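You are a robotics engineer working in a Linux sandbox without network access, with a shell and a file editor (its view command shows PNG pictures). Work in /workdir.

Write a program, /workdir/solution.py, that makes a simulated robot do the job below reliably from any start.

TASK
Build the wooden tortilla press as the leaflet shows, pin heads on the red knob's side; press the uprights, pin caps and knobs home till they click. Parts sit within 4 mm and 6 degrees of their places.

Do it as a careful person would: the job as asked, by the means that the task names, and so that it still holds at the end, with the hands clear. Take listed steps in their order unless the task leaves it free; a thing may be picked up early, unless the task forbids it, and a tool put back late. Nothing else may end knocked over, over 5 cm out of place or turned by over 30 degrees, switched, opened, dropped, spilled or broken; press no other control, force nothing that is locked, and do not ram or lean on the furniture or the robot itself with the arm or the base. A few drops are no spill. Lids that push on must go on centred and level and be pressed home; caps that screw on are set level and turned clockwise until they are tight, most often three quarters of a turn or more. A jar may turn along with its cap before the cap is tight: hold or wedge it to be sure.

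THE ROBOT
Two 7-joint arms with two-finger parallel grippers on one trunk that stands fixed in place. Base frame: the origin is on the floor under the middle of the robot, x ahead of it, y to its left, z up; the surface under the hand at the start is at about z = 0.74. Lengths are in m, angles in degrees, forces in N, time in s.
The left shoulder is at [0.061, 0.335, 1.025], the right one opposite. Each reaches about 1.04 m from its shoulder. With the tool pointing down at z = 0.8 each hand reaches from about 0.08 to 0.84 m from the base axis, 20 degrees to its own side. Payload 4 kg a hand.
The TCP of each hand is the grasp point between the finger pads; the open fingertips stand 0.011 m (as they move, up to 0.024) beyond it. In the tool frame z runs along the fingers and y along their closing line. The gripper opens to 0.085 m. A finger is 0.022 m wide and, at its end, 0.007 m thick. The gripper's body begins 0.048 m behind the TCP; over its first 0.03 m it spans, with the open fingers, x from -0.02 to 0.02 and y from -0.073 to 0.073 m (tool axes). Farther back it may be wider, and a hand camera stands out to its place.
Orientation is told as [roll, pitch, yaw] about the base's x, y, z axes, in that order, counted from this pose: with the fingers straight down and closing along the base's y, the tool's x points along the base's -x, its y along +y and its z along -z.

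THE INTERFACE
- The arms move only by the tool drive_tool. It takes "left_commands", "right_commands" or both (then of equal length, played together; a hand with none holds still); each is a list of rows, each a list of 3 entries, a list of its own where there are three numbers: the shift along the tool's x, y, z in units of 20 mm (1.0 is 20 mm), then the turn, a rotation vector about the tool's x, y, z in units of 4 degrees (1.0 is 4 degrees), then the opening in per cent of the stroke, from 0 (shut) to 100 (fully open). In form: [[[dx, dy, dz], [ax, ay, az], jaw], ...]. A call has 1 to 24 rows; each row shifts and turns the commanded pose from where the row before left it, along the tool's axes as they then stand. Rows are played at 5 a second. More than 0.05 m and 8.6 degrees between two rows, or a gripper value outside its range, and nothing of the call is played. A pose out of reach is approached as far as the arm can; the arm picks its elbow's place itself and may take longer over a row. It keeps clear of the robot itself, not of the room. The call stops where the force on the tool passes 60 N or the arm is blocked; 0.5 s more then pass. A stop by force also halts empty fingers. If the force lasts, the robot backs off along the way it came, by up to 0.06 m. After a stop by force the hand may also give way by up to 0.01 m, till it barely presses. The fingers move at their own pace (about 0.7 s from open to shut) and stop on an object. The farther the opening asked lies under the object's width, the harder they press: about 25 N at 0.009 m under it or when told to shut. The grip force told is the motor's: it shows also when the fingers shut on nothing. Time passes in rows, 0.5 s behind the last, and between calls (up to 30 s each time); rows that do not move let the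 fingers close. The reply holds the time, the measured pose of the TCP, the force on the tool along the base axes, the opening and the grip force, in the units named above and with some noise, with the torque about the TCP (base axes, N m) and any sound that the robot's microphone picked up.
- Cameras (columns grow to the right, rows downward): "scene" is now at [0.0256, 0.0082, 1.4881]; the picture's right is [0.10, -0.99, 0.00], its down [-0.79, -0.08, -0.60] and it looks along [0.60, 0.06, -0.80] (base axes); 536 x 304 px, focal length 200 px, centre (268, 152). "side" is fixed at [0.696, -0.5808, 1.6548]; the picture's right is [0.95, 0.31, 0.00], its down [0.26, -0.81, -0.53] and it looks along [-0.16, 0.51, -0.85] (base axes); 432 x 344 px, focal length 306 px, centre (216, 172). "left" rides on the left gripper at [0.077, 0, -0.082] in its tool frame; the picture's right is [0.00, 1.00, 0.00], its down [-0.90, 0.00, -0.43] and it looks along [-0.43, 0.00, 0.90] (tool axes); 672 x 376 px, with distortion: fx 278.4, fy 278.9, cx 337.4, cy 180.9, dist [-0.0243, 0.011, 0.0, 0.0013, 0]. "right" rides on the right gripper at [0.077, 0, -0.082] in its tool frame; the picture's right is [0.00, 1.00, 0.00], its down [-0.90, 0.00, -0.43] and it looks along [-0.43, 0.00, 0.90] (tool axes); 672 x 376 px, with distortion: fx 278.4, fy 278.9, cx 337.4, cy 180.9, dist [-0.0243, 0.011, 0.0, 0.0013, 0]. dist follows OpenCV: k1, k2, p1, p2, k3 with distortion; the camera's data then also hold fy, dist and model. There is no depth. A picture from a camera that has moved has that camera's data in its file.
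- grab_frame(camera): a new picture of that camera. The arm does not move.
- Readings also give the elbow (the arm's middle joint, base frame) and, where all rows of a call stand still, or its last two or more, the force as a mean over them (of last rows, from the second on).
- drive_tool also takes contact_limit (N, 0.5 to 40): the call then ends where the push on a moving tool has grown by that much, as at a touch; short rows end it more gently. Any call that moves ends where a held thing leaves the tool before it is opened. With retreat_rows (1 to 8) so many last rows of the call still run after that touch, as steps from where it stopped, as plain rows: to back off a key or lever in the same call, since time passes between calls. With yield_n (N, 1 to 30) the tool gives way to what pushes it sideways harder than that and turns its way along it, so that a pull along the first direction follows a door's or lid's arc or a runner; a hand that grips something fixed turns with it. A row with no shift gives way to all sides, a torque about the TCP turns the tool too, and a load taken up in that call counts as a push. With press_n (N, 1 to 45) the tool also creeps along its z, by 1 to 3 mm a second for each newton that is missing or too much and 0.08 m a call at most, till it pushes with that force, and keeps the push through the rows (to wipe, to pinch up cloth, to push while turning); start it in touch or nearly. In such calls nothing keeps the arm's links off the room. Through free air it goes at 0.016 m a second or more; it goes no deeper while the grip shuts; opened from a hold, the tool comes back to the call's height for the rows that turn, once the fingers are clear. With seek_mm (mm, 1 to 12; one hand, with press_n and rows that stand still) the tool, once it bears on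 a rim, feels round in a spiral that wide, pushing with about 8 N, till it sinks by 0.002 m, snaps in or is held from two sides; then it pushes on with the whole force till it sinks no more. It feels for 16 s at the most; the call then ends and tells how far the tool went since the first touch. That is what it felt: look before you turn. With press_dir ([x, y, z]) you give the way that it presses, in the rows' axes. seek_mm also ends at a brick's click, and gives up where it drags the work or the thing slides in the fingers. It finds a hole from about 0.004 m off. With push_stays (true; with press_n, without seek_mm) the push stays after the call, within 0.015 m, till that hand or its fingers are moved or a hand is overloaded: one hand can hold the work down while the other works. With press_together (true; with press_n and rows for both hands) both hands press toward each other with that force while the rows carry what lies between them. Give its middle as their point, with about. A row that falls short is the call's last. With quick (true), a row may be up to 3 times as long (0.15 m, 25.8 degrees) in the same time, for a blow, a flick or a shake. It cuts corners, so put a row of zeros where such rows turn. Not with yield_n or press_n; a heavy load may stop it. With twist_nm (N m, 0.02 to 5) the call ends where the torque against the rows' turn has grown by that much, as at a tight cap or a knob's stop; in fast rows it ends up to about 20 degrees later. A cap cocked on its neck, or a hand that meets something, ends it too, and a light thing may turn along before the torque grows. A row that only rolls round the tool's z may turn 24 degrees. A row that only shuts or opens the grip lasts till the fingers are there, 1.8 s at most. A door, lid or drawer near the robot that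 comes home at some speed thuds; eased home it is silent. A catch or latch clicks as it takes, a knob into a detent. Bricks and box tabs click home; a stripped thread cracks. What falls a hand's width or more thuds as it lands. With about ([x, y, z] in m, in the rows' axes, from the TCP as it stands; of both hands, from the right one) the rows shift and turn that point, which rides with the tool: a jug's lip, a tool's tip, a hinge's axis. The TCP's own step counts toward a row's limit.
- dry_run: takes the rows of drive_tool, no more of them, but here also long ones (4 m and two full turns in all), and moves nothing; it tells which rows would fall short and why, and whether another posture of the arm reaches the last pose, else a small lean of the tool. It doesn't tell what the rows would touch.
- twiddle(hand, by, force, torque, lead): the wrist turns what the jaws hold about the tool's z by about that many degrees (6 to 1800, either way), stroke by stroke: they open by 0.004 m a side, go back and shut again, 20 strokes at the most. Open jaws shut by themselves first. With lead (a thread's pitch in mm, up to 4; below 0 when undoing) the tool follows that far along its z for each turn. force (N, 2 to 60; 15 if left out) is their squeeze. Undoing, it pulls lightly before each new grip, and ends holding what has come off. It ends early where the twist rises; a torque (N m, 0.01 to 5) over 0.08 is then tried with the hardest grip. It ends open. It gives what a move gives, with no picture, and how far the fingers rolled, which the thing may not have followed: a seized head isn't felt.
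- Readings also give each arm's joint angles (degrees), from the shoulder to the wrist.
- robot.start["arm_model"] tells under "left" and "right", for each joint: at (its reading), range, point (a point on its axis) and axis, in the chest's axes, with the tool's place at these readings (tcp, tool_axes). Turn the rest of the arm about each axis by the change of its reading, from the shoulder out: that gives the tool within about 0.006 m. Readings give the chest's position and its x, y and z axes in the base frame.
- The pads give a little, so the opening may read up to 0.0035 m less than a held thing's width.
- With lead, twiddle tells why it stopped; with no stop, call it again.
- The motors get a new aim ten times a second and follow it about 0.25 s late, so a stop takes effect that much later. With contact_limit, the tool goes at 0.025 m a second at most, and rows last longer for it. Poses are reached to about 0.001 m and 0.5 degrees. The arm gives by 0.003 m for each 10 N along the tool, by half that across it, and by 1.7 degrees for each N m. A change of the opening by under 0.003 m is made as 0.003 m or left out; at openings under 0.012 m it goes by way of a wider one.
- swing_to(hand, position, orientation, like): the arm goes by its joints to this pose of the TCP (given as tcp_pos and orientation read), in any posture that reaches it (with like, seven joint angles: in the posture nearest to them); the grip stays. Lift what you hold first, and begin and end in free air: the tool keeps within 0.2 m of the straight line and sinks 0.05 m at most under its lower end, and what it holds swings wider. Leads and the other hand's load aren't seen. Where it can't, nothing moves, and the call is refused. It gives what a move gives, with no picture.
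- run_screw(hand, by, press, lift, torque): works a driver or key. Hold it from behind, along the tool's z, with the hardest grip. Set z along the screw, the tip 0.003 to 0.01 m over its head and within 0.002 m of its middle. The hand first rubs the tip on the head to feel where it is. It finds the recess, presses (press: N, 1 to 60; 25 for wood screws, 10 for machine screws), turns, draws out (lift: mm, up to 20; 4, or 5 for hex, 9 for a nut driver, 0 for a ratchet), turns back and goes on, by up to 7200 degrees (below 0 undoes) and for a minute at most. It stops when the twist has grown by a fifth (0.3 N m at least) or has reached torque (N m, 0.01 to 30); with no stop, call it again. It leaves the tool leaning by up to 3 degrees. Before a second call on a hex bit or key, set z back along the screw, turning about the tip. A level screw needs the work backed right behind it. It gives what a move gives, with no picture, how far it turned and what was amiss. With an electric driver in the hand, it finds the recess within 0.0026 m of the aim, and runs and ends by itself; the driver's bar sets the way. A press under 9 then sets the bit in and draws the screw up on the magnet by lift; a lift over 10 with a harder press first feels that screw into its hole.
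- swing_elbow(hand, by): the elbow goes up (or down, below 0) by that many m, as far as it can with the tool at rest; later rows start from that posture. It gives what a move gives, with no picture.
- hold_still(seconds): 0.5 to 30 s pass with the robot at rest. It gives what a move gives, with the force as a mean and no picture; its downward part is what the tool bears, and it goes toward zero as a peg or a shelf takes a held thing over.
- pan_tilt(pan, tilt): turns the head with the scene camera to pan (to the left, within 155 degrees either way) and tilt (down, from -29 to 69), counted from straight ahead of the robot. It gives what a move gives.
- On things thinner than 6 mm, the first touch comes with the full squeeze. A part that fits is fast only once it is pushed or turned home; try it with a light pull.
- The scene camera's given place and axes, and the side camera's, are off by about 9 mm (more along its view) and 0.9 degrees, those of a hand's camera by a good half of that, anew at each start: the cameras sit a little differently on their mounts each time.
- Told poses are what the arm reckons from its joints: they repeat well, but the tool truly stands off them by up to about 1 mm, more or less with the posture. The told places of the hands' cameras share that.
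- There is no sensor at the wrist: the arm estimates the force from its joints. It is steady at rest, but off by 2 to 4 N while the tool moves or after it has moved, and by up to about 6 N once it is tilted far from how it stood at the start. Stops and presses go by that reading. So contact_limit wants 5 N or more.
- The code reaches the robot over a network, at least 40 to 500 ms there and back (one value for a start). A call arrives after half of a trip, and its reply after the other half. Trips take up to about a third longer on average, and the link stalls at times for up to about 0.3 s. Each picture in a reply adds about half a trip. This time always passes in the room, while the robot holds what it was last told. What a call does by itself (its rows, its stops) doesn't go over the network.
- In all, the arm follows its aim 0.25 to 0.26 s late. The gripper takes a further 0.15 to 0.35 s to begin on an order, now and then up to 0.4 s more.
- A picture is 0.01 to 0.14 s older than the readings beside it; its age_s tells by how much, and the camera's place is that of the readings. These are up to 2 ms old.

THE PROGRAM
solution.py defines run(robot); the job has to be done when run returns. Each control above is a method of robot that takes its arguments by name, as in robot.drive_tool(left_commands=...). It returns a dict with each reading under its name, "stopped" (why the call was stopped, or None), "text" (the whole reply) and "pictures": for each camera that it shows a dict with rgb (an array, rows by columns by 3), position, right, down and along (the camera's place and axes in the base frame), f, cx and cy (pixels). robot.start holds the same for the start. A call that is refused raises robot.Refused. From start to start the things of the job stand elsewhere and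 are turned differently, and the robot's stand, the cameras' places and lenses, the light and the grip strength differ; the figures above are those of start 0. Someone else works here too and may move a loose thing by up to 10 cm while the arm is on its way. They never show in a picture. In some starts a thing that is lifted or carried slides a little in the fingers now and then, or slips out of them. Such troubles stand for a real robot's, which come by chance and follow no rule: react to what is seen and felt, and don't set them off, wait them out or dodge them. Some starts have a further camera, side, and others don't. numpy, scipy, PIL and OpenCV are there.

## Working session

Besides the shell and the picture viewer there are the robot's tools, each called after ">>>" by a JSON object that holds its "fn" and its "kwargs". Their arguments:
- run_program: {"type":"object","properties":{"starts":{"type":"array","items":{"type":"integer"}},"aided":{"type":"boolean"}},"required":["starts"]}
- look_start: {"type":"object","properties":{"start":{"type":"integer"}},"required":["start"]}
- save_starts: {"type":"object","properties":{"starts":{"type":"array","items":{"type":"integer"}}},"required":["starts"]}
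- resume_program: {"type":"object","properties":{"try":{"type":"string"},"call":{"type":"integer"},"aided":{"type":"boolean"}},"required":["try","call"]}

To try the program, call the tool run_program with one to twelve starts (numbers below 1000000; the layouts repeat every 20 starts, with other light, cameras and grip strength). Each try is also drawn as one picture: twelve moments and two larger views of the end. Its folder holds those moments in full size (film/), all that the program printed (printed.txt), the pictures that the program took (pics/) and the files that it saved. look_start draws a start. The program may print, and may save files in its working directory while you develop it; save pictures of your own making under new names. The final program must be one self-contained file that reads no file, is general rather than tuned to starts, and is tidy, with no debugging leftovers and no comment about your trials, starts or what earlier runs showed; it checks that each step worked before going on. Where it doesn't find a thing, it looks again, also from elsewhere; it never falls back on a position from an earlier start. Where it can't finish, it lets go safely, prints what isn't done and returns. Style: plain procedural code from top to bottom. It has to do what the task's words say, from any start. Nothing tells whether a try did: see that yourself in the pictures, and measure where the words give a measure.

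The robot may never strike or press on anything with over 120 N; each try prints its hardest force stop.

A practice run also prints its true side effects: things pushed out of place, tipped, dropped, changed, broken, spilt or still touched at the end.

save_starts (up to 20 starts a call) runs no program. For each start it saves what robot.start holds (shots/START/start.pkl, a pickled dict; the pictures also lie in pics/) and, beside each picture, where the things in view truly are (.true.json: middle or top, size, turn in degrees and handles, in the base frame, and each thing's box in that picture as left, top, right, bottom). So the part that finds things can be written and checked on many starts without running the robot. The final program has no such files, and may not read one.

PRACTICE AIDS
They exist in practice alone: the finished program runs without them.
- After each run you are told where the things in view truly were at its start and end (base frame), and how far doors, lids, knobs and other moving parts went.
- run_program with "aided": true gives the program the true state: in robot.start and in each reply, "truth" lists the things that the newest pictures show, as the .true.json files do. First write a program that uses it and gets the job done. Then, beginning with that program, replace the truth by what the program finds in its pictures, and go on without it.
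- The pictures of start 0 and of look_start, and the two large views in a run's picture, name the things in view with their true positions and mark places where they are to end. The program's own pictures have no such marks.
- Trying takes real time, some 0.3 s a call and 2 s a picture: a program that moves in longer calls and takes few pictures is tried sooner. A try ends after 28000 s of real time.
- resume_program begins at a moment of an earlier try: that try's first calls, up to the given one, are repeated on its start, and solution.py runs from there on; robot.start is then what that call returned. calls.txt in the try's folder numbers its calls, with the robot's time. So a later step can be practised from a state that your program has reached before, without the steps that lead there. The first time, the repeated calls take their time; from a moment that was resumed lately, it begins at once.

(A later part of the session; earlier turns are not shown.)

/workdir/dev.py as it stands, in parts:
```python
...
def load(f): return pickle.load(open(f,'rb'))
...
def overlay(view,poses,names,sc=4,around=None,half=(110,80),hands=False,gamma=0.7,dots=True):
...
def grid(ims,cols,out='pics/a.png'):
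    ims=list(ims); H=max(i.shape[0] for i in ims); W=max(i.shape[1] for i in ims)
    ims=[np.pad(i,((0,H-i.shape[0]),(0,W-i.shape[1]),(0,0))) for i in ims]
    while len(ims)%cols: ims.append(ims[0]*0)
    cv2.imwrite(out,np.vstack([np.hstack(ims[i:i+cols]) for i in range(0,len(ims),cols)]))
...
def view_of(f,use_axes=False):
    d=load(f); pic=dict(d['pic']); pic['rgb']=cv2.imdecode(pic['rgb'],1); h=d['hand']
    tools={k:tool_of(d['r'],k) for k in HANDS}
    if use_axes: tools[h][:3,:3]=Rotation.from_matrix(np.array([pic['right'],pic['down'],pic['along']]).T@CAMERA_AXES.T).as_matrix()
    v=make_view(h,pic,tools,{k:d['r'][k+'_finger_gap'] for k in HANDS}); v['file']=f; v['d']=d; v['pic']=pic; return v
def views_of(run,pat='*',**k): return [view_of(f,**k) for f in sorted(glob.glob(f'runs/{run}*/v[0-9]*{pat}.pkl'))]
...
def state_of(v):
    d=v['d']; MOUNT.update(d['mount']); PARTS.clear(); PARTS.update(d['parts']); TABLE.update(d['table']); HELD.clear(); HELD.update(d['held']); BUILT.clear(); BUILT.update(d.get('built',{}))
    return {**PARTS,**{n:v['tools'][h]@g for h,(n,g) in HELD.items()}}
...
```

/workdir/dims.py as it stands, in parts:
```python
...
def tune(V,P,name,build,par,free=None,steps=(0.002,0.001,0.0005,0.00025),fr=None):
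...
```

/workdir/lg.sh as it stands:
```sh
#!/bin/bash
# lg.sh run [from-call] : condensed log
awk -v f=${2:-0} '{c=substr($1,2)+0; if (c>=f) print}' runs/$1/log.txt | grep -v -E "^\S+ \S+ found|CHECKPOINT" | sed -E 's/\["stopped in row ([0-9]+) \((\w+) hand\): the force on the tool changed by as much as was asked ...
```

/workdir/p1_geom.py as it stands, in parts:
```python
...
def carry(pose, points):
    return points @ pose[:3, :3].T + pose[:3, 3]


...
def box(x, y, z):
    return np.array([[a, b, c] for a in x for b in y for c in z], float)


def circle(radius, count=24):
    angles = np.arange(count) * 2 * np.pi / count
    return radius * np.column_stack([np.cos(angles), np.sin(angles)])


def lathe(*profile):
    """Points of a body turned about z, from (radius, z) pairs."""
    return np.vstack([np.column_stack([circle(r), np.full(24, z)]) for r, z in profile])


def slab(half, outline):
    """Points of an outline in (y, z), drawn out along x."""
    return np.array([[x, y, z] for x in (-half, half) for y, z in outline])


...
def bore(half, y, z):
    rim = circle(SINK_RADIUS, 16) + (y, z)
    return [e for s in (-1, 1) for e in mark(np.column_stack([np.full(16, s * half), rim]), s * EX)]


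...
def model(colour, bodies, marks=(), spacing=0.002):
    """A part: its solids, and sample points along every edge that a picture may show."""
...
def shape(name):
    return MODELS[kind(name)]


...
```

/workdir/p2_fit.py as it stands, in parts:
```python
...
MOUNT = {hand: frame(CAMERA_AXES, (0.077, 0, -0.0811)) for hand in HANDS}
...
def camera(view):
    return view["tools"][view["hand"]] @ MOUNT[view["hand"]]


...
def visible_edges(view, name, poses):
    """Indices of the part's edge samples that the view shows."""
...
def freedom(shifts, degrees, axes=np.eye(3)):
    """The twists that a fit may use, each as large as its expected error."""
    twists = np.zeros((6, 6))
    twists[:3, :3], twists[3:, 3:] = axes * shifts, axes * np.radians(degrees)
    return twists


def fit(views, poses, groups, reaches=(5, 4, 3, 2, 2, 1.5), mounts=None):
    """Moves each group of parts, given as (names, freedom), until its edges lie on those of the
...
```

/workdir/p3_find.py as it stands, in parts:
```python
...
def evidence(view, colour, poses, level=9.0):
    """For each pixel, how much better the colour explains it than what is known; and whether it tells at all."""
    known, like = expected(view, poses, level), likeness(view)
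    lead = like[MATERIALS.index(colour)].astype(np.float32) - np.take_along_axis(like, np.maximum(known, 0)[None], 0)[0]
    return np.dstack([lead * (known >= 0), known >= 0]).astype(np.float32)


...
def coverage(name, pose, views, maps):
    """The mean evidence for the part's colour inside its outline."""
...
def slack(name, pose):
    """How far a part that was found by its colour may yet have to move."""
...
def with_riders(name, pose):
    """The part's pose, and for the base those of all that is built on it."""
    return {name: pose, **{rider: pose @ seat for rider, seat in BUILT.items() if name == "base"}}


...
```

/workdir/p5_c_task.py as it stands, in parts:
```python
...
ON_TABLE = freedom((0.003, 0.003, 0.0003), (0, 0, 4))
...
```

>>> {"fn": "run_program", "kwargs": {"starts": [0,15,3], "aided": true}}

```text
start 0: the program ran to its end; ended at 973 s after 532 calls; force stops 0; side effects: press plate is still touched; picture: runs/012_start0/film.png
truly, at the start (base frame, m): tortilla press base middle [0.629, -0.008, 0.756], turned -83.0 degrees; long pin middle [0.556, -0.373, 0.802], turned -78.0 degrees; short pin middle [0.568, -0.429, 0.79], turned -78.0 degrees; press plate middle [0.537, 0.31, 0.769], turned -119.0 degrees; press lever middle [0.529, 0.141, 0.765], turned -92.0 degrees; hinge cheek middle [0.722, -0.244, 0.749], turned -75.0 degrees; hinge cheek middle [0.674, -0.152, 0.749], turned 28.0 degrees; lever post middle [0.701, -0.397, 0.749], turned 95.0 degrees; lever post middle [0.641, -0.413, 0.798], turned -78.0 degrees; pin cap middle [0.544, -0.318, 0.776], turned -78.0 degrees; pin cap middle [0.532, -0.263, 0.776], turned -78.0 degrees; small red knob middle [0.475, -0.306, 0.782], turned -78.0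 degrees; large green knob middle [0.497, -0.408, 0.786], turned -78.0 degrees; socket block middle [0.555, -0.345, 0.754], turned -78.0 degrees; parts board middle [0.582, 0.278, 0.743], turned -87.0 degrees
truly, at the end (base frame, m): tortilla press base middle [0.558, -0.007, 0.756], turned -83.0 degrees; long pin middle [0.556, -0.373, 0.802], turned -78.0 degrees; short pin middle [0.568, -0.429, 0.79], turned -78.0 degrees; press plate middle [0.536, 0.31, 0.819], turned -119.0 degrees; press lever middle [0.529, 0.141, 0.765], turned -92.0 degrees; hinge cheek middle [0.671, -0.027, 0.782], turned -82.0 degrees; hinge cheek middle [0.662, 0.04, 0.782], turned 97.0 degrees; lever post middle [0.701, -0.397, 0.749], turned 95.0 degrees; lever post middle [0.641, -0.413, 0.798], turned -78.0 degrees; pin cap middle [0.544, -0.318, 0.776], turned -78.0 degrees; pin cap middle [0.532, -0.263, 0.776], turned -78.0 degrees; small red knob middle [0.475, -0.306, 0.782], turned -78.0 degrees; large green knob middle [0.497, -0.408, 0.786], turned -78.0 degrees; parts board middle [0.582, 0.278, 0.743], turned -87.0 degrees; mill spindle middle [0.695, 0.548, 0.838], turned -90.0 degrees; spindle block middle [0.695, 0.57, 0.758], turned -90.0 degrees
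Trouble: the cheek 1 isn't in its place
Trouble: the cheek 1 isn't where it was
Trouble: the cheek 1 isn't where it was
Trouble: the base isn't where it was
Trouble: the left arm can't get to the place of the plate
Trouble: the left arm can't get to the place of the plate
Trouble: there is no place to lay the plate down
Trouble: the left arm can't get to the place of the plate
Trouble: the left arm can't get to the place of the plate
Trouble: there is no place to lay the plate down
Trouble: the left arm can't get to the place of the plate
Trouble: the left arm can't get to the place of the plate
Trouble: there is no place to lay the plate down

start 15: the program ran to its end; ended at 623 s after 398 calls; force stops 0; side effects: press plate is still touched; picture: runs/012_start15/film.png
truly, at the start (base frame, m): tortilla press base middle [0.559, -0.009, 0.756], turned -93.0 degrees; long pin middle [0.57, -0.338, 0.802], turned -90.0 degrees; short pin middle [0.57, -0.395, 0.79], turned -90.0 degrees; press plate middle [0.506, 0.296, 0.769], turned -84.0 degrees; press lever middle [0.574, 0.165, 0.765], turned -90.0 degrees; hinge cheek middle [0.719, -0.242, 0.749], turned -152.0 degrees; hinge cheek middle [0.645, -0.282, 0.778], turned -90.0 degrees; lever post middle [0.654, -0.152, 0.749], turned -10.0 degrees; lever post middle [0.718, -0.408, 0.749], turned -100.0 degrees; pin cap middle [0.57, -0.282, 0.776], turned -90.0 degrees; pin cap middle [0.57, -0.225, 0.776], turned -90.0 degrees; small red knob middle [0.505, -0.255, 0.782], turned -90.0 degrees; large green knob middle [0.505, -0.36, 0.786], turned -90.0 degrees; socket block middle [0.575, -0.31, 0.754], turned -90.0 degrees; parts board middle [0.575, 0.27, 0.743], turned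 -90.0 degrees
truly, at the end (base frame, m): tortilla press base middle [0.561, -0.008, 0.756], turned -93.0 degrees; long pin middle [0.57, -0.338, 0.802], turned -90.0 degrees; short pin middle [0.57, -0.395, 0.79], turned -90.0 degrees; press plate middle [0.505, 0.298, 0.82], turned -83.0 degrees; press lever middle [0.574, 0.165, 0.765], turned -90.0 degrees; hinge cheek middle [0.669, -0.048, 0.782], turned -93.0 degrees; hinge cheek middle [0.673, 0.02, 0.782], turned 87.0 degrees; lever post middle [0.654, -0.152, 0.749], turned -10.0 degrees; lever post middle [0.718, -0.408, 0.749], turned -100.0 degrees; pin cap middle [0.57, -0.282, 0.776], turned -90.0 degrees; pin cap middle [0.57, -0.225, 0.776], turned -90.0 degrees; small red knob middle [0.505, -0.255, 0.782], turned -90.0 degrees; large green knob middle [0.505, -0.36, 0.786], turned -90.0 degrees; parts board middle [0.575, 0.27, 0.743], turned -90.0 degrees; socket block middle [0.575, -0.31, 0.754], turned -90.0 degrees; mill spindle middle [0.695, 0.548, 0.838], turned -90.0 degrees
Trouble: the cheek 1 isn't where it was
Trouble: the base isn't where it was
Trouble: the left arm can't get to the place of the plate
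Trouble: the left arm can't get to the place of the plate
Trouble: there is no place to lay the plate down
Trouble: the left arm can't get to the place of the plate
Trouble: the left arm can't get to the place of the plate
Trouble: there is no place to lay the plate down
Trouble: the left arm can't get to the place of the plate
Trouble: the left arm can't get to the place of the plate
Trouble: there is no place to lay the plate down

start 3: the program ran to its end; ended at 997 s after 495 calls; force stops 0; side effects: none; picture: runs/012_start3/film.png
truly, at the start (base frame, m): tortilla press base middle [0.5, -0.058, 0.756], turned 81.0 degrees; long pin middle [0.461, -0.332, 0.802], turned -91.0 degrees; short pin middle [0.46, -0.389, 0.79], turned -91.0 degrees; press plate middle [0.459, 0.315, 0.769], turned -84.0 degrees; press lever middle [0.473, 0.176, 0.765], turned -84.0 degrees; hinge cheek middle [0.602, -0.279, 0.768], turned 60.0 degrees; hinge cheek middle [0.6, -0.235, 0.749], turned 103.0 degrees; lever post middle [0.601, -0.334, 0.749], turned -72.0 degrees; lever post middle [0.535, -0.39, 0.798], turned -91.0 degrees; pin cap middle [0.461, -0.276, 0.776], turned -91.0 degrees; pin cap middle [0.462, -0.219, 0.776], turned -91.0 degrees; small red knob middle [0.397, -0.249, 0.782], turned -91.0 degrees; large green knob middle [0.396, -0.354, 0.786], turned -91.0 degrees; socket block middle [0.466, -0.304, 0.754], turned -91.0 degrees; parts board middle [0.462, 0.28, 0.743], turned -84.0 degrees; leaflet middle [0.822, -0.054, 0.873], turned -89.0 degrees
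truly, at the end (base frame, m): tortilla press base middle [0.501, -0.058, 0.756], turned 81.0 degrees; long pin middle [0.461, -0.332, 0.802], turned -91.0 degrees; short pin middle [0.46, -0.389, 0.79], turned -91.0 degrees; press plate middle [0.459, 0.315, 0.769], turned -84.0 degrees; press lever middle [0.473, 0.176, 0.765], turned -84.0 degrees; hinge cheek middle [0.398, -0.007, 0.782], turned 81.0 degrees; hinge cheek middle [0.53, -0.039, 0.781], turned -144.0 degrees; lever post middle [0.601, -0.334, 0.749], turned -72.0 degrees; lever post middle [0.535, -0.39, 0.798], turned -91.0 degrees; pin cap middle [0.461, -0.276, 0.776], turned -91.0 degrees; pin cap middle [0.462, -0.219, 0.776], turned -91.0 degrees; small red knob middle [0.397, -0.249, 0.782], turned -91.0 degrees; large green knob middle [0.396, -0.354, 0.786], turned -91.0 degrees; leaflet middle [0.822, -0.054, 0.873], turned -89.0 degrees; socket block middle [0.466, -0.304, 0.754], turned -91.0 degrees; parts board middle [0.462, 0.28, 0.743], turned -84.0 degrees
Trouble: the cheek 1 isn't where it was
Trouble: the cheek 1 isn't where it was
Trouble: the cheek 1 isn't where it was
Trouble: the cheek 1 isn't where it was
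Trouble: the cheek 1 isn't where it was
Trouble: the cheek 1 isn't where it was
Trouble: the cheek 1 isn't where it was
Trouble: the cheek 1 isn't where it was
Trouble: the cheek 1 isn't where it was
Trouble: the cheek 1 isn't where it was
```

```bash
cd /workdir; ./lg.sh 012_start15 100 170 | grep -v -E "confirm .* 0\.[7-9]" | head -90
```

```text
[103 203s] felt [0. 0.1 0.6] [0.3 -0.4] [-1.3 -0.7 2.7]
[104 205s] {'press_n': 36} ['heard: snap']
[104 205s] pressed home [-0.9 0.2 -2.8] [0.7 -0.3] [-10.5 -5.9 36. ]
[109 212s] sight 18 base err [-0.2 0.5 0.5] tilt 0/0 
[109 212s] sits cheek 2 [0.5 -0.1 -1.7] [0.7 -0.3]
[109 212s] STEP 1 cheek
[109 212s] take cheek 1 right cost 1.2941 lean 90 0 open 0.05 True
[114 219s] sight 19 cheek 1 err [-0.7 0. 0. ] tilt 89/90 
[122 231s] shut 0.036 28.8 [-0.3 0.1 1.1]
[125 233s] grip cheek 1 0.6954 [-0.1 0.1 0.5] [0. -0.1 -0. ]
[125 233s] sight 20 cheek 1 err [-0.1 0.2 0.9] tilt 89/90
[129 239s] grip cheek 1 0.5007 [0.2 -0. -0.5] [-0. -0.3 -0. ]
[129 239s] grip again cheek 1 0.5507 [0.2 -0. -0.5] [-0. -0.3 -0. ]
[130 242s] {'contact_limit': 5} [touch 6]
[134 246s] confirm cheek 1 0.3422 [0.1 0.1]
[134 246s] TROUBLE the cheek 1 isn't where it was
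[165 285s] confirm cheek 1 0.6467 [1.2 0.4]
[165 285s] STEP 1 cheek
[165 285s] take cheek 1 right cost 0.2389 lean 60 30 open 0.05 False
[170 297s] confirm cheek 1 0.6287 [0.8 0.2]
[170 297s] sight 29 cheek 1 err [-1.6 0.4 -0.1] tilt 90/90 
[178 309s] shut 0.036 28.3 [-0.4 -0.1 0.2]
[181 311s] grip cheek 1 0.7942 [-0.6 0. -0.3] [-0. 0. -0.]
[181 311s] sight 30 cheek 1 err [-1.4 0.6 0. ] tilt 89/90
[181 311s] line up cheek 1 0.0007 0.044
[183 327s] swing_to {'hand': 'right'} []
[188 333s] grip cheek 1 0.6023 [-0. 0. -0.1] [-0. 0.1 -0. ]
[188 333s] sight 31 base err [-1.7 0.9 -0.3] tilt 0/0 cheek 1 err [-0.7 1. -0.9] tilt 0/0
[193 338s] grip cheek 1 0.6355 [0. 0. -0.1] [-0. 0. -0.]
[193 338s] sight 32 base err [-1.3 0.3 -0.2] tilt 0/0 cheek 1 err [-1.3 0.6 -0.8] tilt 0/0
[197 344s] {'contact_limit': 7} [touch 4]
[197 344s] felt [-0.7 -0.1 15.7] [0.6 0. ] [-3.3 0.4 -3.6]
[198 346s] pressed [-0.6 -0.2 1. ] [1.2 -0.1] [-8.4 -1.6 9.6]
[199 347s] felt [-0.8 -0.1 0.6] [-0.1 -0.2] [-8.3 -1.3 12.3]
[200 349s] {'press_n': 36} ['heard: snap']
[200 349s] pressed home [-1.8 1.2 -1.4] [1. -0.3] [-16. -5.7 35.8]
[205 355s] sight 33 base err [-1.2 0.1 -0.4] tilt 0/0 
[205 355s] confirm cheek 1 0.6519 [0. 0.5]
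[205 355s] sits cheek 1 [-0. -0. 0.] [0.1 0. ]
[205 355s] STEP 2 plate
[205 355s] take plate left cost 0.0049 lean 0 0 open 0.036 False
[212 368s] confirm plate 0.6891 [0.4 0.2]
[212 368s] sight 34 plate err [-0.7 0.5 0.4] tilt 0/0 
[220 380s] shut 0.024 28.7 [-0.8 1. 1.4]
[223 382s] grip plate 0.6523 [-0.6 -0.1 0.5] [0.1 0. -0.1]
[223 382s] sight 35 plate err [-0.4 -0.3 -0.2] tilt 0/0
[223 382s] line up plate 0.0006 0.03
[230 391s] grip plate 0.6332 [-0.3 -0.2 0. ] [-0.1 -0. 0.1]
[230 391s] confirm base 0.3453 [0.8 0.1]
[230 391s] TROUBLE the base isn't where it was
[250 416s] confirm board 0.6137 [1.6 0.1]
[250 416s] STEP 2 plate
[250 416s] line up plate 0.0006 0.03
[250 416s] TROUBLE the left arm can't get to the place of the plate
[270 443s] confirm board 0.5131 [0.2 0.1]
[270 443s] confirm red knob 0.6799 [0.6 0.4]
[270 443s] STEP 2 plate
[270 443s] line up plate 0.0006 0.03
[270 443s] TROUBLE the left arm can't get to the place of the plate
[286 464s] confirm board 0.5395 [0.7 0.2]
[286 464s] TROUBLE there is no place to lay the plate down
[306 492s] confirm board 0.35 [1.7 0.1]
[306 492s] STEP 2 plate
[306 492s] line up plate 0.0006 0.03
[306 492s] TROUBLE the left arm can't get to the place of the plate
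[326 521s] confirm red knob 0.682 [0.5 0.3]
[326 521s] confirm board 0.5148 [0.6 0.1]
[326 521s] STEP 2 plate
[326 521s] line up plate 0.0006 0.03
[326 521s] TROUBLE the left arm can't get to the place of the plate
[342 544s] confirm cap 1 0.6585 [0.3 1.3]
[342 544s] confirm cap 2 0.6322 [0.8 1.3]
[342 544s] confirm board 0.5181 [0.9 0.2]
[342 544s] TROUBLE there is no place to lay the plate down
[362 572s] confirm board 0.4471 [1.7 0.1]
[362 572s] STEP 2 plate
[362 572s] line up plate 0.0006 0.03
[362 572s] TROUBLE the left arm can't get to the place of the plate
[382 600s] confirm board 0.4949 [3.4 0.2]
[382 600s] STEP 2 plate
[382 600s] line up plate 0.0006 0.03
[382 600s] TROUBLE the left arm can't get to the place of the plate
[398 623s] confirm cap 2 0.6943 [0.4 0.6]
[398 623s] confirm board 0.5089 [0.5 0.2]
[398 623s] TROUBLE there is no place to lay the plate down
```

```bash
cd /workdir && for s in 0 15 3; do ls -l --time-style=full-iso runs/012_start$s/v000*.pkl runs/012_start$s/log.txt | awk '{print $7}' | xargs; ls runs/012_start$s/v*.pkl | wc -l; done; grep -n -B3 -A1 TROUBLE runs/012_start0/log.txt | grep -E "confirm|sight" | head -8 | cut -c1-120;  grep -n -B3 TROUBLE runs/012_start3/log.txt | grep -E "confirm|sight|take" | head -6| cut -c1-120
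cat >> dev.py <<'E'
def view_at(run,call):
    for f in sorted(glob.glob('runs/%s/v*.pkl'%run)):
        if load(f)['call']==call: return view_of(f,True)
def parts_of(name,views,poses,free=None):
    others={n:p for n,p in poses.items() if n not in with_riders(name,poses[name])}; g=with_riders(name,poses[name])
    maps=[evidence(v,shape(name)['colour'],others,carry(poses[name],shape(name)['middle'])[2]+.002) for v in views]
    fitted,((h,c),)=fit(views,{**others,**g},[(list(g),slack(name,poses[name]) if free is None else free)],(4,3,2,1.5,1.5))
    return 'hits %d/%d cov %.2f'%(h,c,coverage(name,fitted[name],views,maps)),fitted
E
python3 - <<'E'
exec(open('dev.py').read())
ims=[]
for run,call,n in (('012_start15',134,'cheek 1'),('012_start15',230,'base'),('012_start15',129,'cheek 1'),('012_start15',212,'plate')):
    v=view_at(run,call); W=state_of(v); q,W=parts_of(n,[v],W,ON_TABLE); print(n,q); ims.append(overlay(v,W,[m for m in W if m!='leaflet'],sc=1.4))
grid(ims,2)
E
```

```text
08:13:34.492599593 07:46:58.612671262
96
08:08:06.820614308 07:46:44.733432083
70
08:11:45.884604470 07:46:52.985611166
88
89-[167 357s] confirm base 0.8764 [0.9 0.1]
90-[167 357s] sight 25 base err [ 0.   0.7 -0. ] tilt 0/0 
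91-[167 357s] confirm cheek 1 0.3577 [0.5 0.3]
93-[196 401s] confirm base 0.9455 [0.5 0.2]
109-[204 423s] confirm cheek 1 0.4435 [0.3 0.1]
111-[234 470s] confirm base 0.9544 [0.2 0. ]
127-[242 492s] confirm cheek 1 0.4415 [0.3 0.1]
129-[272 540s] confirm base 0.9599 [0.2 0. ]
79-[148 315s] confirm cheek 1 0.1372 [1.  0.3]
97-[179 363s] take cheek 1 left cost 0.2388 lean 30 60 open 0.05 False
98-[187 384s] confirm cheek 1 0.2457 [0.4 0.2]
117-[218 435s] take cheek 1 left cost 0.2388 lean 30 60 open 0.05 False
119-[227 468s] confirm cheek 1 0.2792 [0.2 0.5]
137-[256 513s] take cheek 1 left cost 0.2388 lean 30 60 open 0.05 False
cheek 1 hits 101/136 cov 0.05
base hits 16/30 cov 0.55
cheek 1 hits 65/94 cov 0.20
plate hits 179/246 cov 0.57
```

View /workdir/pics/a.png

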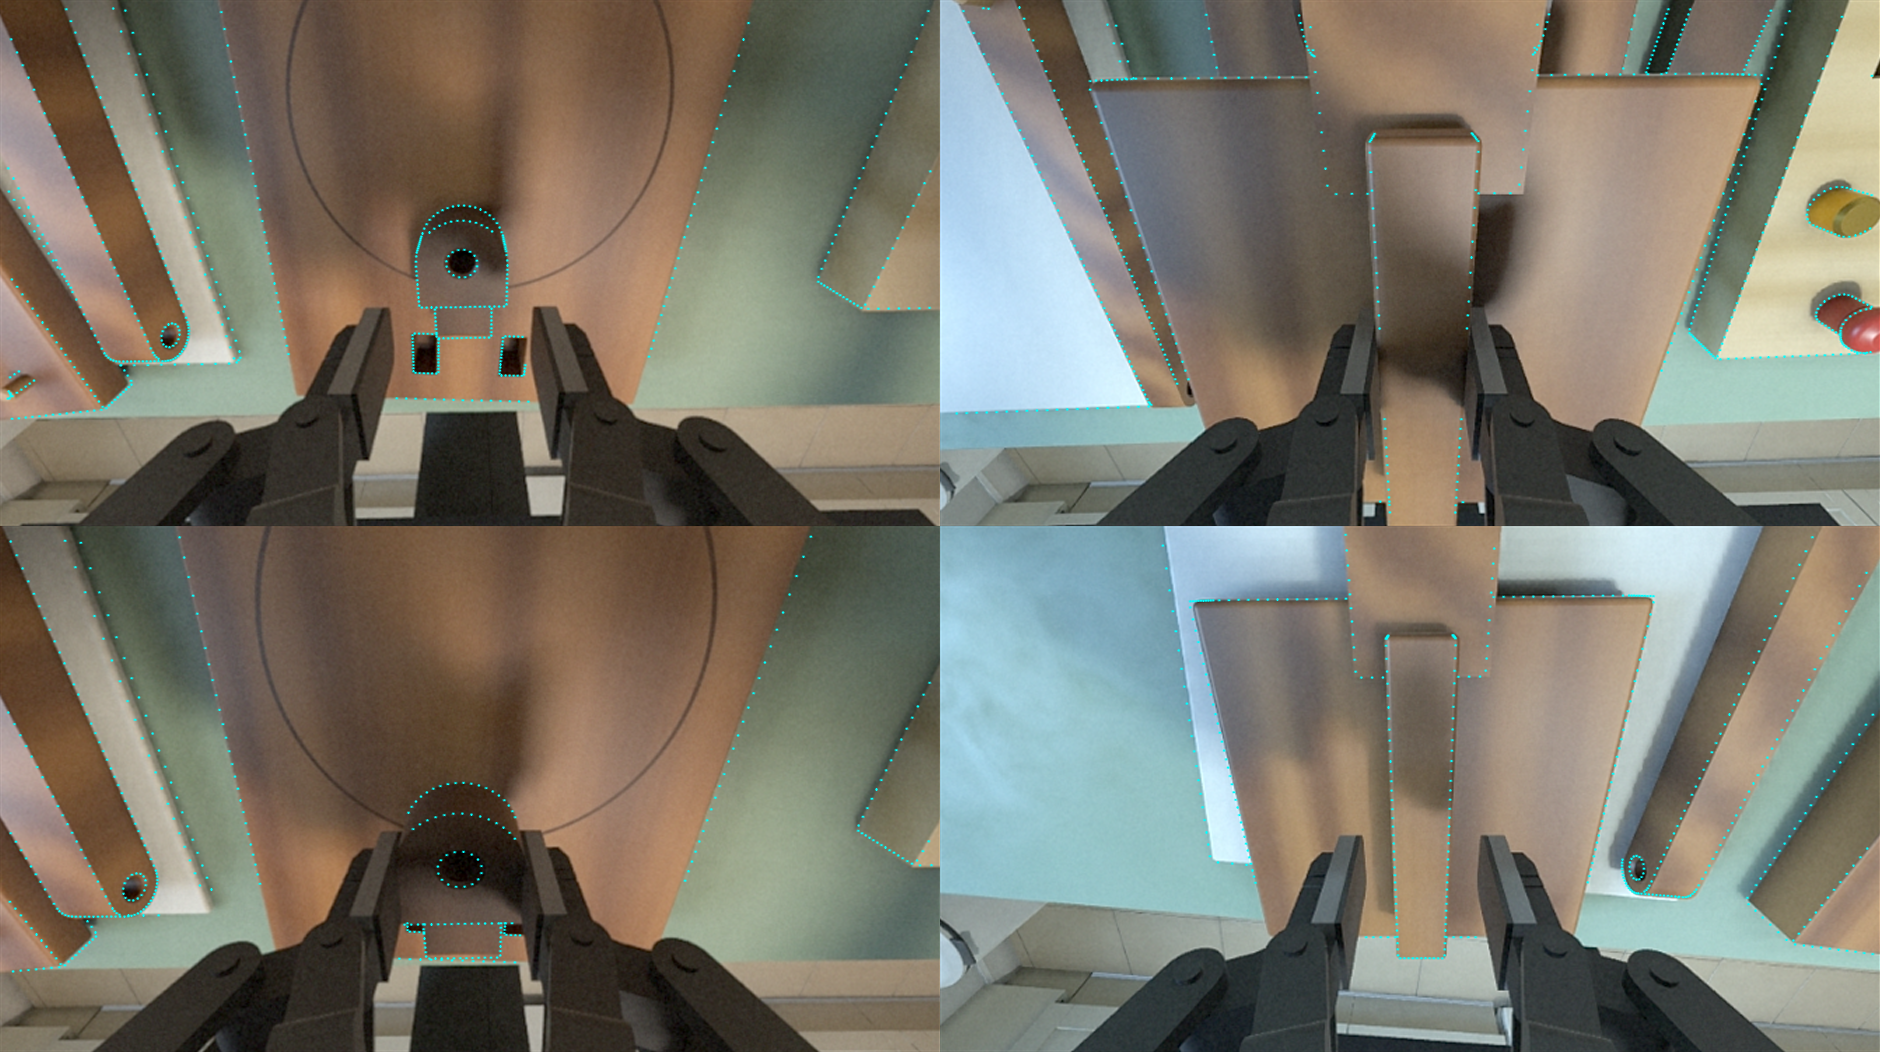

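```bash
cd /workdir && cat > t13.py <<'E'
exec(open('dims.py').read())
A,B=load('cal7.pkl'); P,M=(A,B) if 'base' in A else (B,A); MOUNT.update(M)
V=views_of('006')
def near(n,d=.22): return [v for v in V if len(visible_edges(v,n,P))>100 and np.linalg.norm(camera(v)[:3,3]-carry(P[n],shape(n)['middle']))<d]
VP,VL=near('plate',.26),near('lever',.3); print(len(VP),len(VL))
def plate(rx,r0,r1,rz,lx,l0,lr,ly,lz,px,py,ph,hy,w,t):
    return model("wood",[box((-w,w),(-w,w),(0,t)),box((-rx,rx),(r0,r1),(.019,rz)),slab(lx,[(l0,lz-lr),(l0,lz+lr)]+list(circle(lr)+(ly,lz))),lathe((0.004,-.001),(0.004,ph))+(px,py,.02)],bore(lx,hy,.02),.004)
par,P=tune(VP,P,'plate',plate,dict(rx=.012,r0=-.069,r1=.074,rz=.047,lx=.023,l0=.066,lr=.016,ly=.1095,lz=.02,px=.057,py=-.057,ph=.012,hy=.11,w=.085,t=.02),steps=(.001,.0005,.00025),fr=freedom((.001,.001,.0003),(0,0,.5)))
def lever(w,h,e,r,py,ph,hy):
    return model("wood",[slab(w,[(e,-h),(e,h)]+list(circle(r))),lathe((0.004,-.001),(0.004,ph))+(0,py,h)],bore(w,hy,0),.004)
par,P=tune(VL,P,'lever',lever,dict(w=.012,h=.013,e=.249,r=.013,py=.227,ph=.012,hy=0),steps=(.001,.0005,.00025),fr=freedom((.001,.001,.0003),(0,0,.5)))
ims=[overlay(v,P,['plate'],sc=1.3) for v in VP[:4]]; grid(ims,2)
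E
python3 t13.py
```

```text
4 5
plate 0.483 {'rx': 11.0, 'r0': -70.0, 'r1': 74.0, 'rz': 47.0, 'lx': 24.0, 'l0': 67.0, 'lr': 16.0, 'ly': 109.5, 'lz': 20.0, 'px': 57.0, 'py': -58.0, 'ph': 11.0, 'hy': 111.0, 'w': 85.0, 't': 20.0}
plate 0.531 {'rx': 11.5, 'r0': -69.5, 'r1': 74.0, 'rz': 47.0, 'lx': 24.0, 'l0': 67.0, 'lr': 16.0, 'ly': 110.0, 'lz': 20.0, 'px': 57.0, 'py': -58.0, 'ph': 11.5, 'hy': 110.0, 'w': 85.0, 't': 19.5}
plate 0.548 {'rx': 11.5, 'r0': -69.5, 'r1': 74.0, 'rz': 47.25, 'lx': 24.0, 'l0': 67.0, 'lr': 15.75, 'ly': 110.0, 'lz': 20.0, 'px': 56.75, 'py': -58.0, 'ph': 11.5, 'hy': 109.75, 'w': 84.75, 't': 19.5}
lever 0.585 {'w': 12.0, 'h': 13.0, 'e': 250.0, 'r': 13.0, 'py': 228.0, 'ph': 11.0, 'hy': 1.0}
lever 0.585 {'w': 12.0, 'h': 13.0, 'e': 250.0, 'r': 13.0, 'py': 228.0, 'ph': 11.0, 'hy': 1.0}
lever 0.6 {'w': 12.25, 'h': 12.75, 'e': 250.0, 'r': 13.0, 'py': 228.0, 'ph': 11.0, 'hy': 0.75}
```

```bash
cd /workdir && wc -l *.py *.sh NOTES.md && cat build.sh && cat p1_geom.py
```

```text
    40 col.py
    74 dbg.py
    83 dev.py
    33 dims.py
    31 label.py
    39 lib0.py
     5 main.py
   238 p1_geom.py
   153 p2_fit.py
   227 p3_find.py
   412 p4_arm.py
   229 p5_a_plan.py
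   145 p5_b_see.py
   434 p5_c_task.py
    13 show.py
  1917 solution.py
    12 t1.py
    22 t10.py
     8 t11.py
    23 t12.py
    12 t13.py
     6 t2.py
    17 t3.py
    10 t4.py
    34 t5.py
    12 t6.py
    12 t7.py
    12 t8.py
     5 t9.py
    11 tab.py
     5 build.sh
     3 lg.sh
     5 par.sh
    15 NOTES.md
  4297 total
#!/bin/bash
# dev build: parts + dbg + given main [+ checkpoint file]
cat p1_geom.py p2_fit.py p3_find.py p4_arm.py p5_*.py dbg.py ${1:-main.py} > solution.py
if [ -n "$2" ]; then echo "_CK='$(base64 -w0 $2)'" >> solution.py; fi
python3 -c "import ast;ast.parse(open('solution.py').read())" && wc -l solution.py
"""Builds the wooden tortilla press in the order of its leaflet.

Every part has a small model of convex solids. Colour finds the parts in the hand cameras'
pictures, the models' edges place them exactly, and a height map of the table tells which
grasps and paths are free. Poses are 4 x 4 matrices in the base frame; lengths are in m.
"""
import cv2
import numpy as np
from scipy.spatial import ConvexHull
from scipy.spatial.transform import Rotation

HANDS = ("left", "right")
OTHER = {"left": "right", "right": "left"}
EX, EY, EZ = np.eye(3)
STROKE = 0.085
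TOOL_DOWN = np.diag([-1.0, 1.0, -1.0])


# ---------------------------------------------------------------- poses

def unit(v):
    return v / np.maximum(np.linalg.norm(v, axis=-1, keepdims=True), 1e-12)


def frame(rotation=None, at=(0, 0, 0)):
    pose = np.eye(4)
    pose[:3, 3] = at
    if rotation is not None:
        pose[:3, :3] = rotation
    return pose


def shift(x, y, z):
    return frame(at=(x, y, z))


def turn(axis, degrees):
    return frame(Rotation.from_rotvec(np.radians(degrees) * unit(np.asarray(axis, float))).as_matrix())


def moved(pose, by):
    return frame(at=by) @ pose


def inv(pose):
    return np.linalg.inv(pose)


def carry(pose, points):
    return points @ pose[:3, :3].T + pose[:3, 3]


def rotvec(rotation):
    return Rotation.from_matrix(rotation).as_rotvec()


def apart(a, b):
    """Distance (m) and angle (degrees) between two poses."""
    return np.linalg.norm(a[:3, 3] - b[:3, 3]), np.degrees(np.linalg.norm(rotvec(a[:3, :3].T @ b[:3, :3])))


def twisted(pose, twist, about):
    rotation = Rotation.from_rotvec(twist[3:]).as_matrix()
    return frame(rotation, about + twist[:3] - rotation @ about) @ pose


# ---------------------------------------------------------------- shapes

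def box(x, y, z):
    return np.array([[a, b, c] for a in x for b in y for c in z], float)


def circle(radius, count=24):
    angles = np.arange(count) * 2 * np.pi / count
    return radius * np.column_stack([np.cos(angles), np.sin(angles)])


def lathe(*profile):
    """Points of a body turned about z, from (radius, z) pairs."""
    return np.vstack([np.column_stack([circle(r), np.full(24, z)]) for r, z in profile])


def slab(half, outline):
    """Points of an outline in (y, z), drawn out along x."""
    return np.array([[x, y, z] for x in (-half, half) for y, z in outline])


def solid(points):
    hull = ConvexHull(points)
    edges = []
    for i, neighbours in enumerate(hull.neighbors):
        for k, j in enumerate(neighbours):
            if j > i and hull.equations[i, :3] @ hull.equations[j, :3] < 0.9999:
                a, b = points[np.delete(hull.simplices[i], k)]
                edges.append([a, b, hull.equations[i, :3], hull.equations[j, :3]])
    corners = points[hull.vertices]
    middle = (corners.min(0) + corners.max(0)) / 2
    return {"planes": np.unique(np.round(hull.equations, 6), axis=0), "corners": corners, "edges": edges,
            "faces": points[hull.simplices], "middle": middle,
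            "radius": np.linalg.norm(corners - middle, axis=1).max()}


def mark(loop, normal):
    """Edges of an outline that lies in a face, such as the rim of a hole."""
    return [[a, b, normal, normal] for a, b in zip(loop, np.roll(loop, 1, axis=0))]


def slot(x, y, half=(0.0063, 0.0123)):
    return mark(np.array([[x + a * half[0], y + b * half[1], 0] for a, b in ((-1, -1), (1, -1), (1, 1), (-1, 1))]), EZ)


def bore(half, y, z):
    rim = circle(SINK_RADIUS, 16) + (y, z)
    return [e for s in (-1, 1) for e in mark(np.column_stack([np.full(16, s * half), rim]), s * EX)]


def skin(solids, spacing):
    """Points spread over the surface of the solids."""
    points = []
    for body in solids:
        for face in body["faces"]:
            a, b, c = np.roll(face, -np.argmin([np.linalg.norm(face[i - 1] - face[i - 2]) for i in range(3)]), axis=0)
            s = np.linspace(0, 1, int(max(np.linalg.norm(b - a), np.linalg.norm(c - a)) / spacing * 1.5) + 2)
            t = np.linspace(0, 1, int(np.linalg.norm(c - b) / spacing * 1.5) + 2)
            points.append((a + s[:, None, None] * (b - a + t[None, :, None] * (c - b))).reshape(-1, 3))
    points = np.vstack(points)
    cells = np.round(points / spacing)
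    order = np.argsort(-np.abs(points - points.mean(0)).sum(1))
    kept = points[order][np.unique(cells[order], axis=0, return_index=True)[1]]
    return np.vstack([kept] + [body["corners"] for body in solids])


def model(colour, bodies, marks=(), spacing=0.002):
    """A part: its solids, and sample points along every edge that a picture may show."""
    solids = [solid(points) for points in bodies]
    samples = []
    for a, b, n1, n2 in [e for body in solids for e in body["edges"]] + list(marks):
        length = np.linalg.norm(b - a)
        count = max(1, int(round(length / (spacing if length > 0.03 else 0.002))))
        samples += [[a + (b - a) * (k + 0.5) / count, (b - a) / length, n1, n2] for k in range(count)]
    at, along, n1, n2 = np.array(samples).transpose(1, 0, 2)
    bend = (n1 * n2).sum(1)
    corners = np.vstack([body["corners"] for body in solids])
    return {"colour": colour, "solids": solids, "corners": corners, "at": at, "along": along, "n1": n1, "n2": n2,
            "sharp": (bend < 0.6) | (bend > 0.99999), "middle": (corners.min(0) + corners.max(0)) / 2,
            "size": np.ptp(corners, axis=0)}


# ---------------------------------------------------------------- the kit

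SINK_RADIUS = 0.0062
TENON = 0.018
CHEEK_X, POST_X, SLOT_Y = 0.034, 0.022, 0.110
CHEEK_HOLE, POST_HOLE = 0.020, 0.060
BASE_THICK, BLOCK_THICK, BOARD_THICK = 0.032, 0.028, 0.006
PLATE_PEG = np.array([0.057, -0.057, 0.020])
LEVER_PEG = np.array([0.0, 0.227, 0.013])
PEG_HEIGHT = 0.012
PIN_HEAD = 0.014
PIN_SHAFT = {"long pin": 0.099, "short pin": 0.075}
CAP_HEIGHT = 0.016
SOCKET_X, SOCKET_Y = (-0.085, -0.028, 0.028, 0.085), 0.07


def upright(hole):
    arch = [(-0.018, 0), (0.018, 0)] + [(y, hole + z) for y, z in circle(0.018) if z > -1e-9]
    tenon = box((-0.006, 0.006), (-0.012, 0.012), (-TENON, 0.002))
    return model("dark", [slab(0.009, arch), tenon], bore(0.009, 0, hole))


def pin(shaft):
    return model("steel", [lathe((0.011, 0), (0.011, PIN_HEAD - 0.002), (0.009, PIN_HEAD)),
                           lathe((0.005, 0.001), (0.005, -shaft + 0.002), (0.0035, -shaft))])


def peg(at):
    return lathe((0.004, -0.001), (0.004, PEG_HEIGHT)) + at


MODELS = {
    "base": model("wood", [box((-0.09, 0.09), (-0.14, 0.14), (-BASE_THICK, 0))],
                  [e for s in (-1, 1) for e in slot(s * CHEEK_X, SLOT_Y) + slot(s * POST_X, -SLOT_Y)], 0.005),
    "plate": model("wood", [box((-0.085, 0.085), (-0.085, 0.085), (0, 0.020)),
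                            box((-0.011, 0.011), (-0.069, 0.074), (0.019, 0.047)),
                            slab(0.023, [(0.060, 0.004), (0.060, 0.036)] + list(circle(0.016) + (SLOT_Y - 0.0005, CHEEK_HOLE))),
                            peg(PLATE_PEG)], bore(0.023, SLOT_Y, CHEEK_HOLE), 0.004),
    "lever": model("wood", [slab(0.012, [(0.249, -0.013), (0.249, 0.013)] + list(circle(0.013))), peg(LEVER_PEG)],
                   bore(0.012, 0, 0), 0.004),
    "cheek": upright(CHEEK_HOLE),
    "post": upright(POST_HOLE),
    "long pin": pin(PIN_SHAFT["long pin"]),
    "short pin": pin(PIN_SHAFT["short pin"]),
    "cap": model("brass", [lathe((0.011, 0), (0.011, CAP_HEIGHT - 0.002), (0.009, CAP_HEIGHT))]),
    "red knob": model("red", [lathe((0.0105, 0), (0.0105, 0.017)),
                              lathe((0.0105, 0.015), (0.014, 0.019), (0.014, 0.0225), (0.008, 0.0275))]),
    "green knob": model("green", [lathe((0.0105, 0), (0.0105, 0.020)),
                                  lathe((0.0105, 0.017), (0.0208, 0.022), (0.0208, 0.027), (0.0115, 0.0355))]),
    "block": model("pale", [box((-0.115, 0.115), (-0.105, 0.105), (-BLOCK_THICK, 0))],
                   [e for x in SOCKET_X for e in slot(x, SOCKET_Y, (0.0067, 0.0127))], 0.005),
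    "board": model("white", [box((-0.135, 0.135), (-0.15, 0.15), (-BOARD_THICK, 0))], (), 0.008),
    "leaflet": model("white", [slab(0.21, [(0, 0), (0.135, 0.265), (0.193, 0)])], (), 0.01),
}


def kind(name):
    return name.rstrip(" 12")


def shape(name):
    return MODELS[kind(name)]


# ---------------------------------------------------------------- the gripper

def tip_reach(gap):
    """How far the fingertips stand beyond the TCP at this opening."""
    return np.sqrt(0.0572 ** 2 - (gap / 2 - 0.0052) ** 2) - 0.0328


def finger_bodies(gap):
    half, tip, share = gap / 2, tip_reach(gap), gap / STROKE
    knuckle = (0.056 + 0.012 * share ** 0.8, -0.062 - 0.026 * share)
    links = [(half + 0.001, tip - 0.040), (half + 0.014, tip - 0.039), (half + 0.032, tip - 0.043),
             (half + 0.033, tip - 0.053), (0.006, -0.078), (0.035, -0.097)] + list(circle(0.007, 6) + knuckle)
    one = [box((-0.011, 0.011), (half, half + 0.007), (tip - 0.0375, tip)),
           slab(0.008, [(half + 0.006, tip - 0.004), (half + 0.012, tip - 0.006), (half + 0.014, tip - 0.040),
                        (half + 0.006, tip - 0.040)]),
           slab(0.0195, links)]
    return [points * (1, side, 1) for points in one for side in (1, -1)]


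HAND_BODIES = [slab(0.0195, [(-0.02, -0.047), (0.02, -0.047), (-0.042, -0.08), (0.042, -0.08), (-0.04, -0.1), (0.04, -0.1)]),
               lathe((0.039, -0.096), (0.039, -0.16)),
               lathe((0.041, -0.16), (0.046, -0.35)),
               box((-0.058, -0.03), (-0.019, 0.019), (-0.12, -0.082)),
               np.array([[x, y, z] for y in (-0.016, 0.016) for x, z in
                         ((0.066, -0.094), (0.091, -0.082), (0.102, -0.105), (0.077, -0.118), (0.036, -0.126))]),
               box((0.03, 0.088), (-0.046, 0.046), (-0.171, -0.142))]
```

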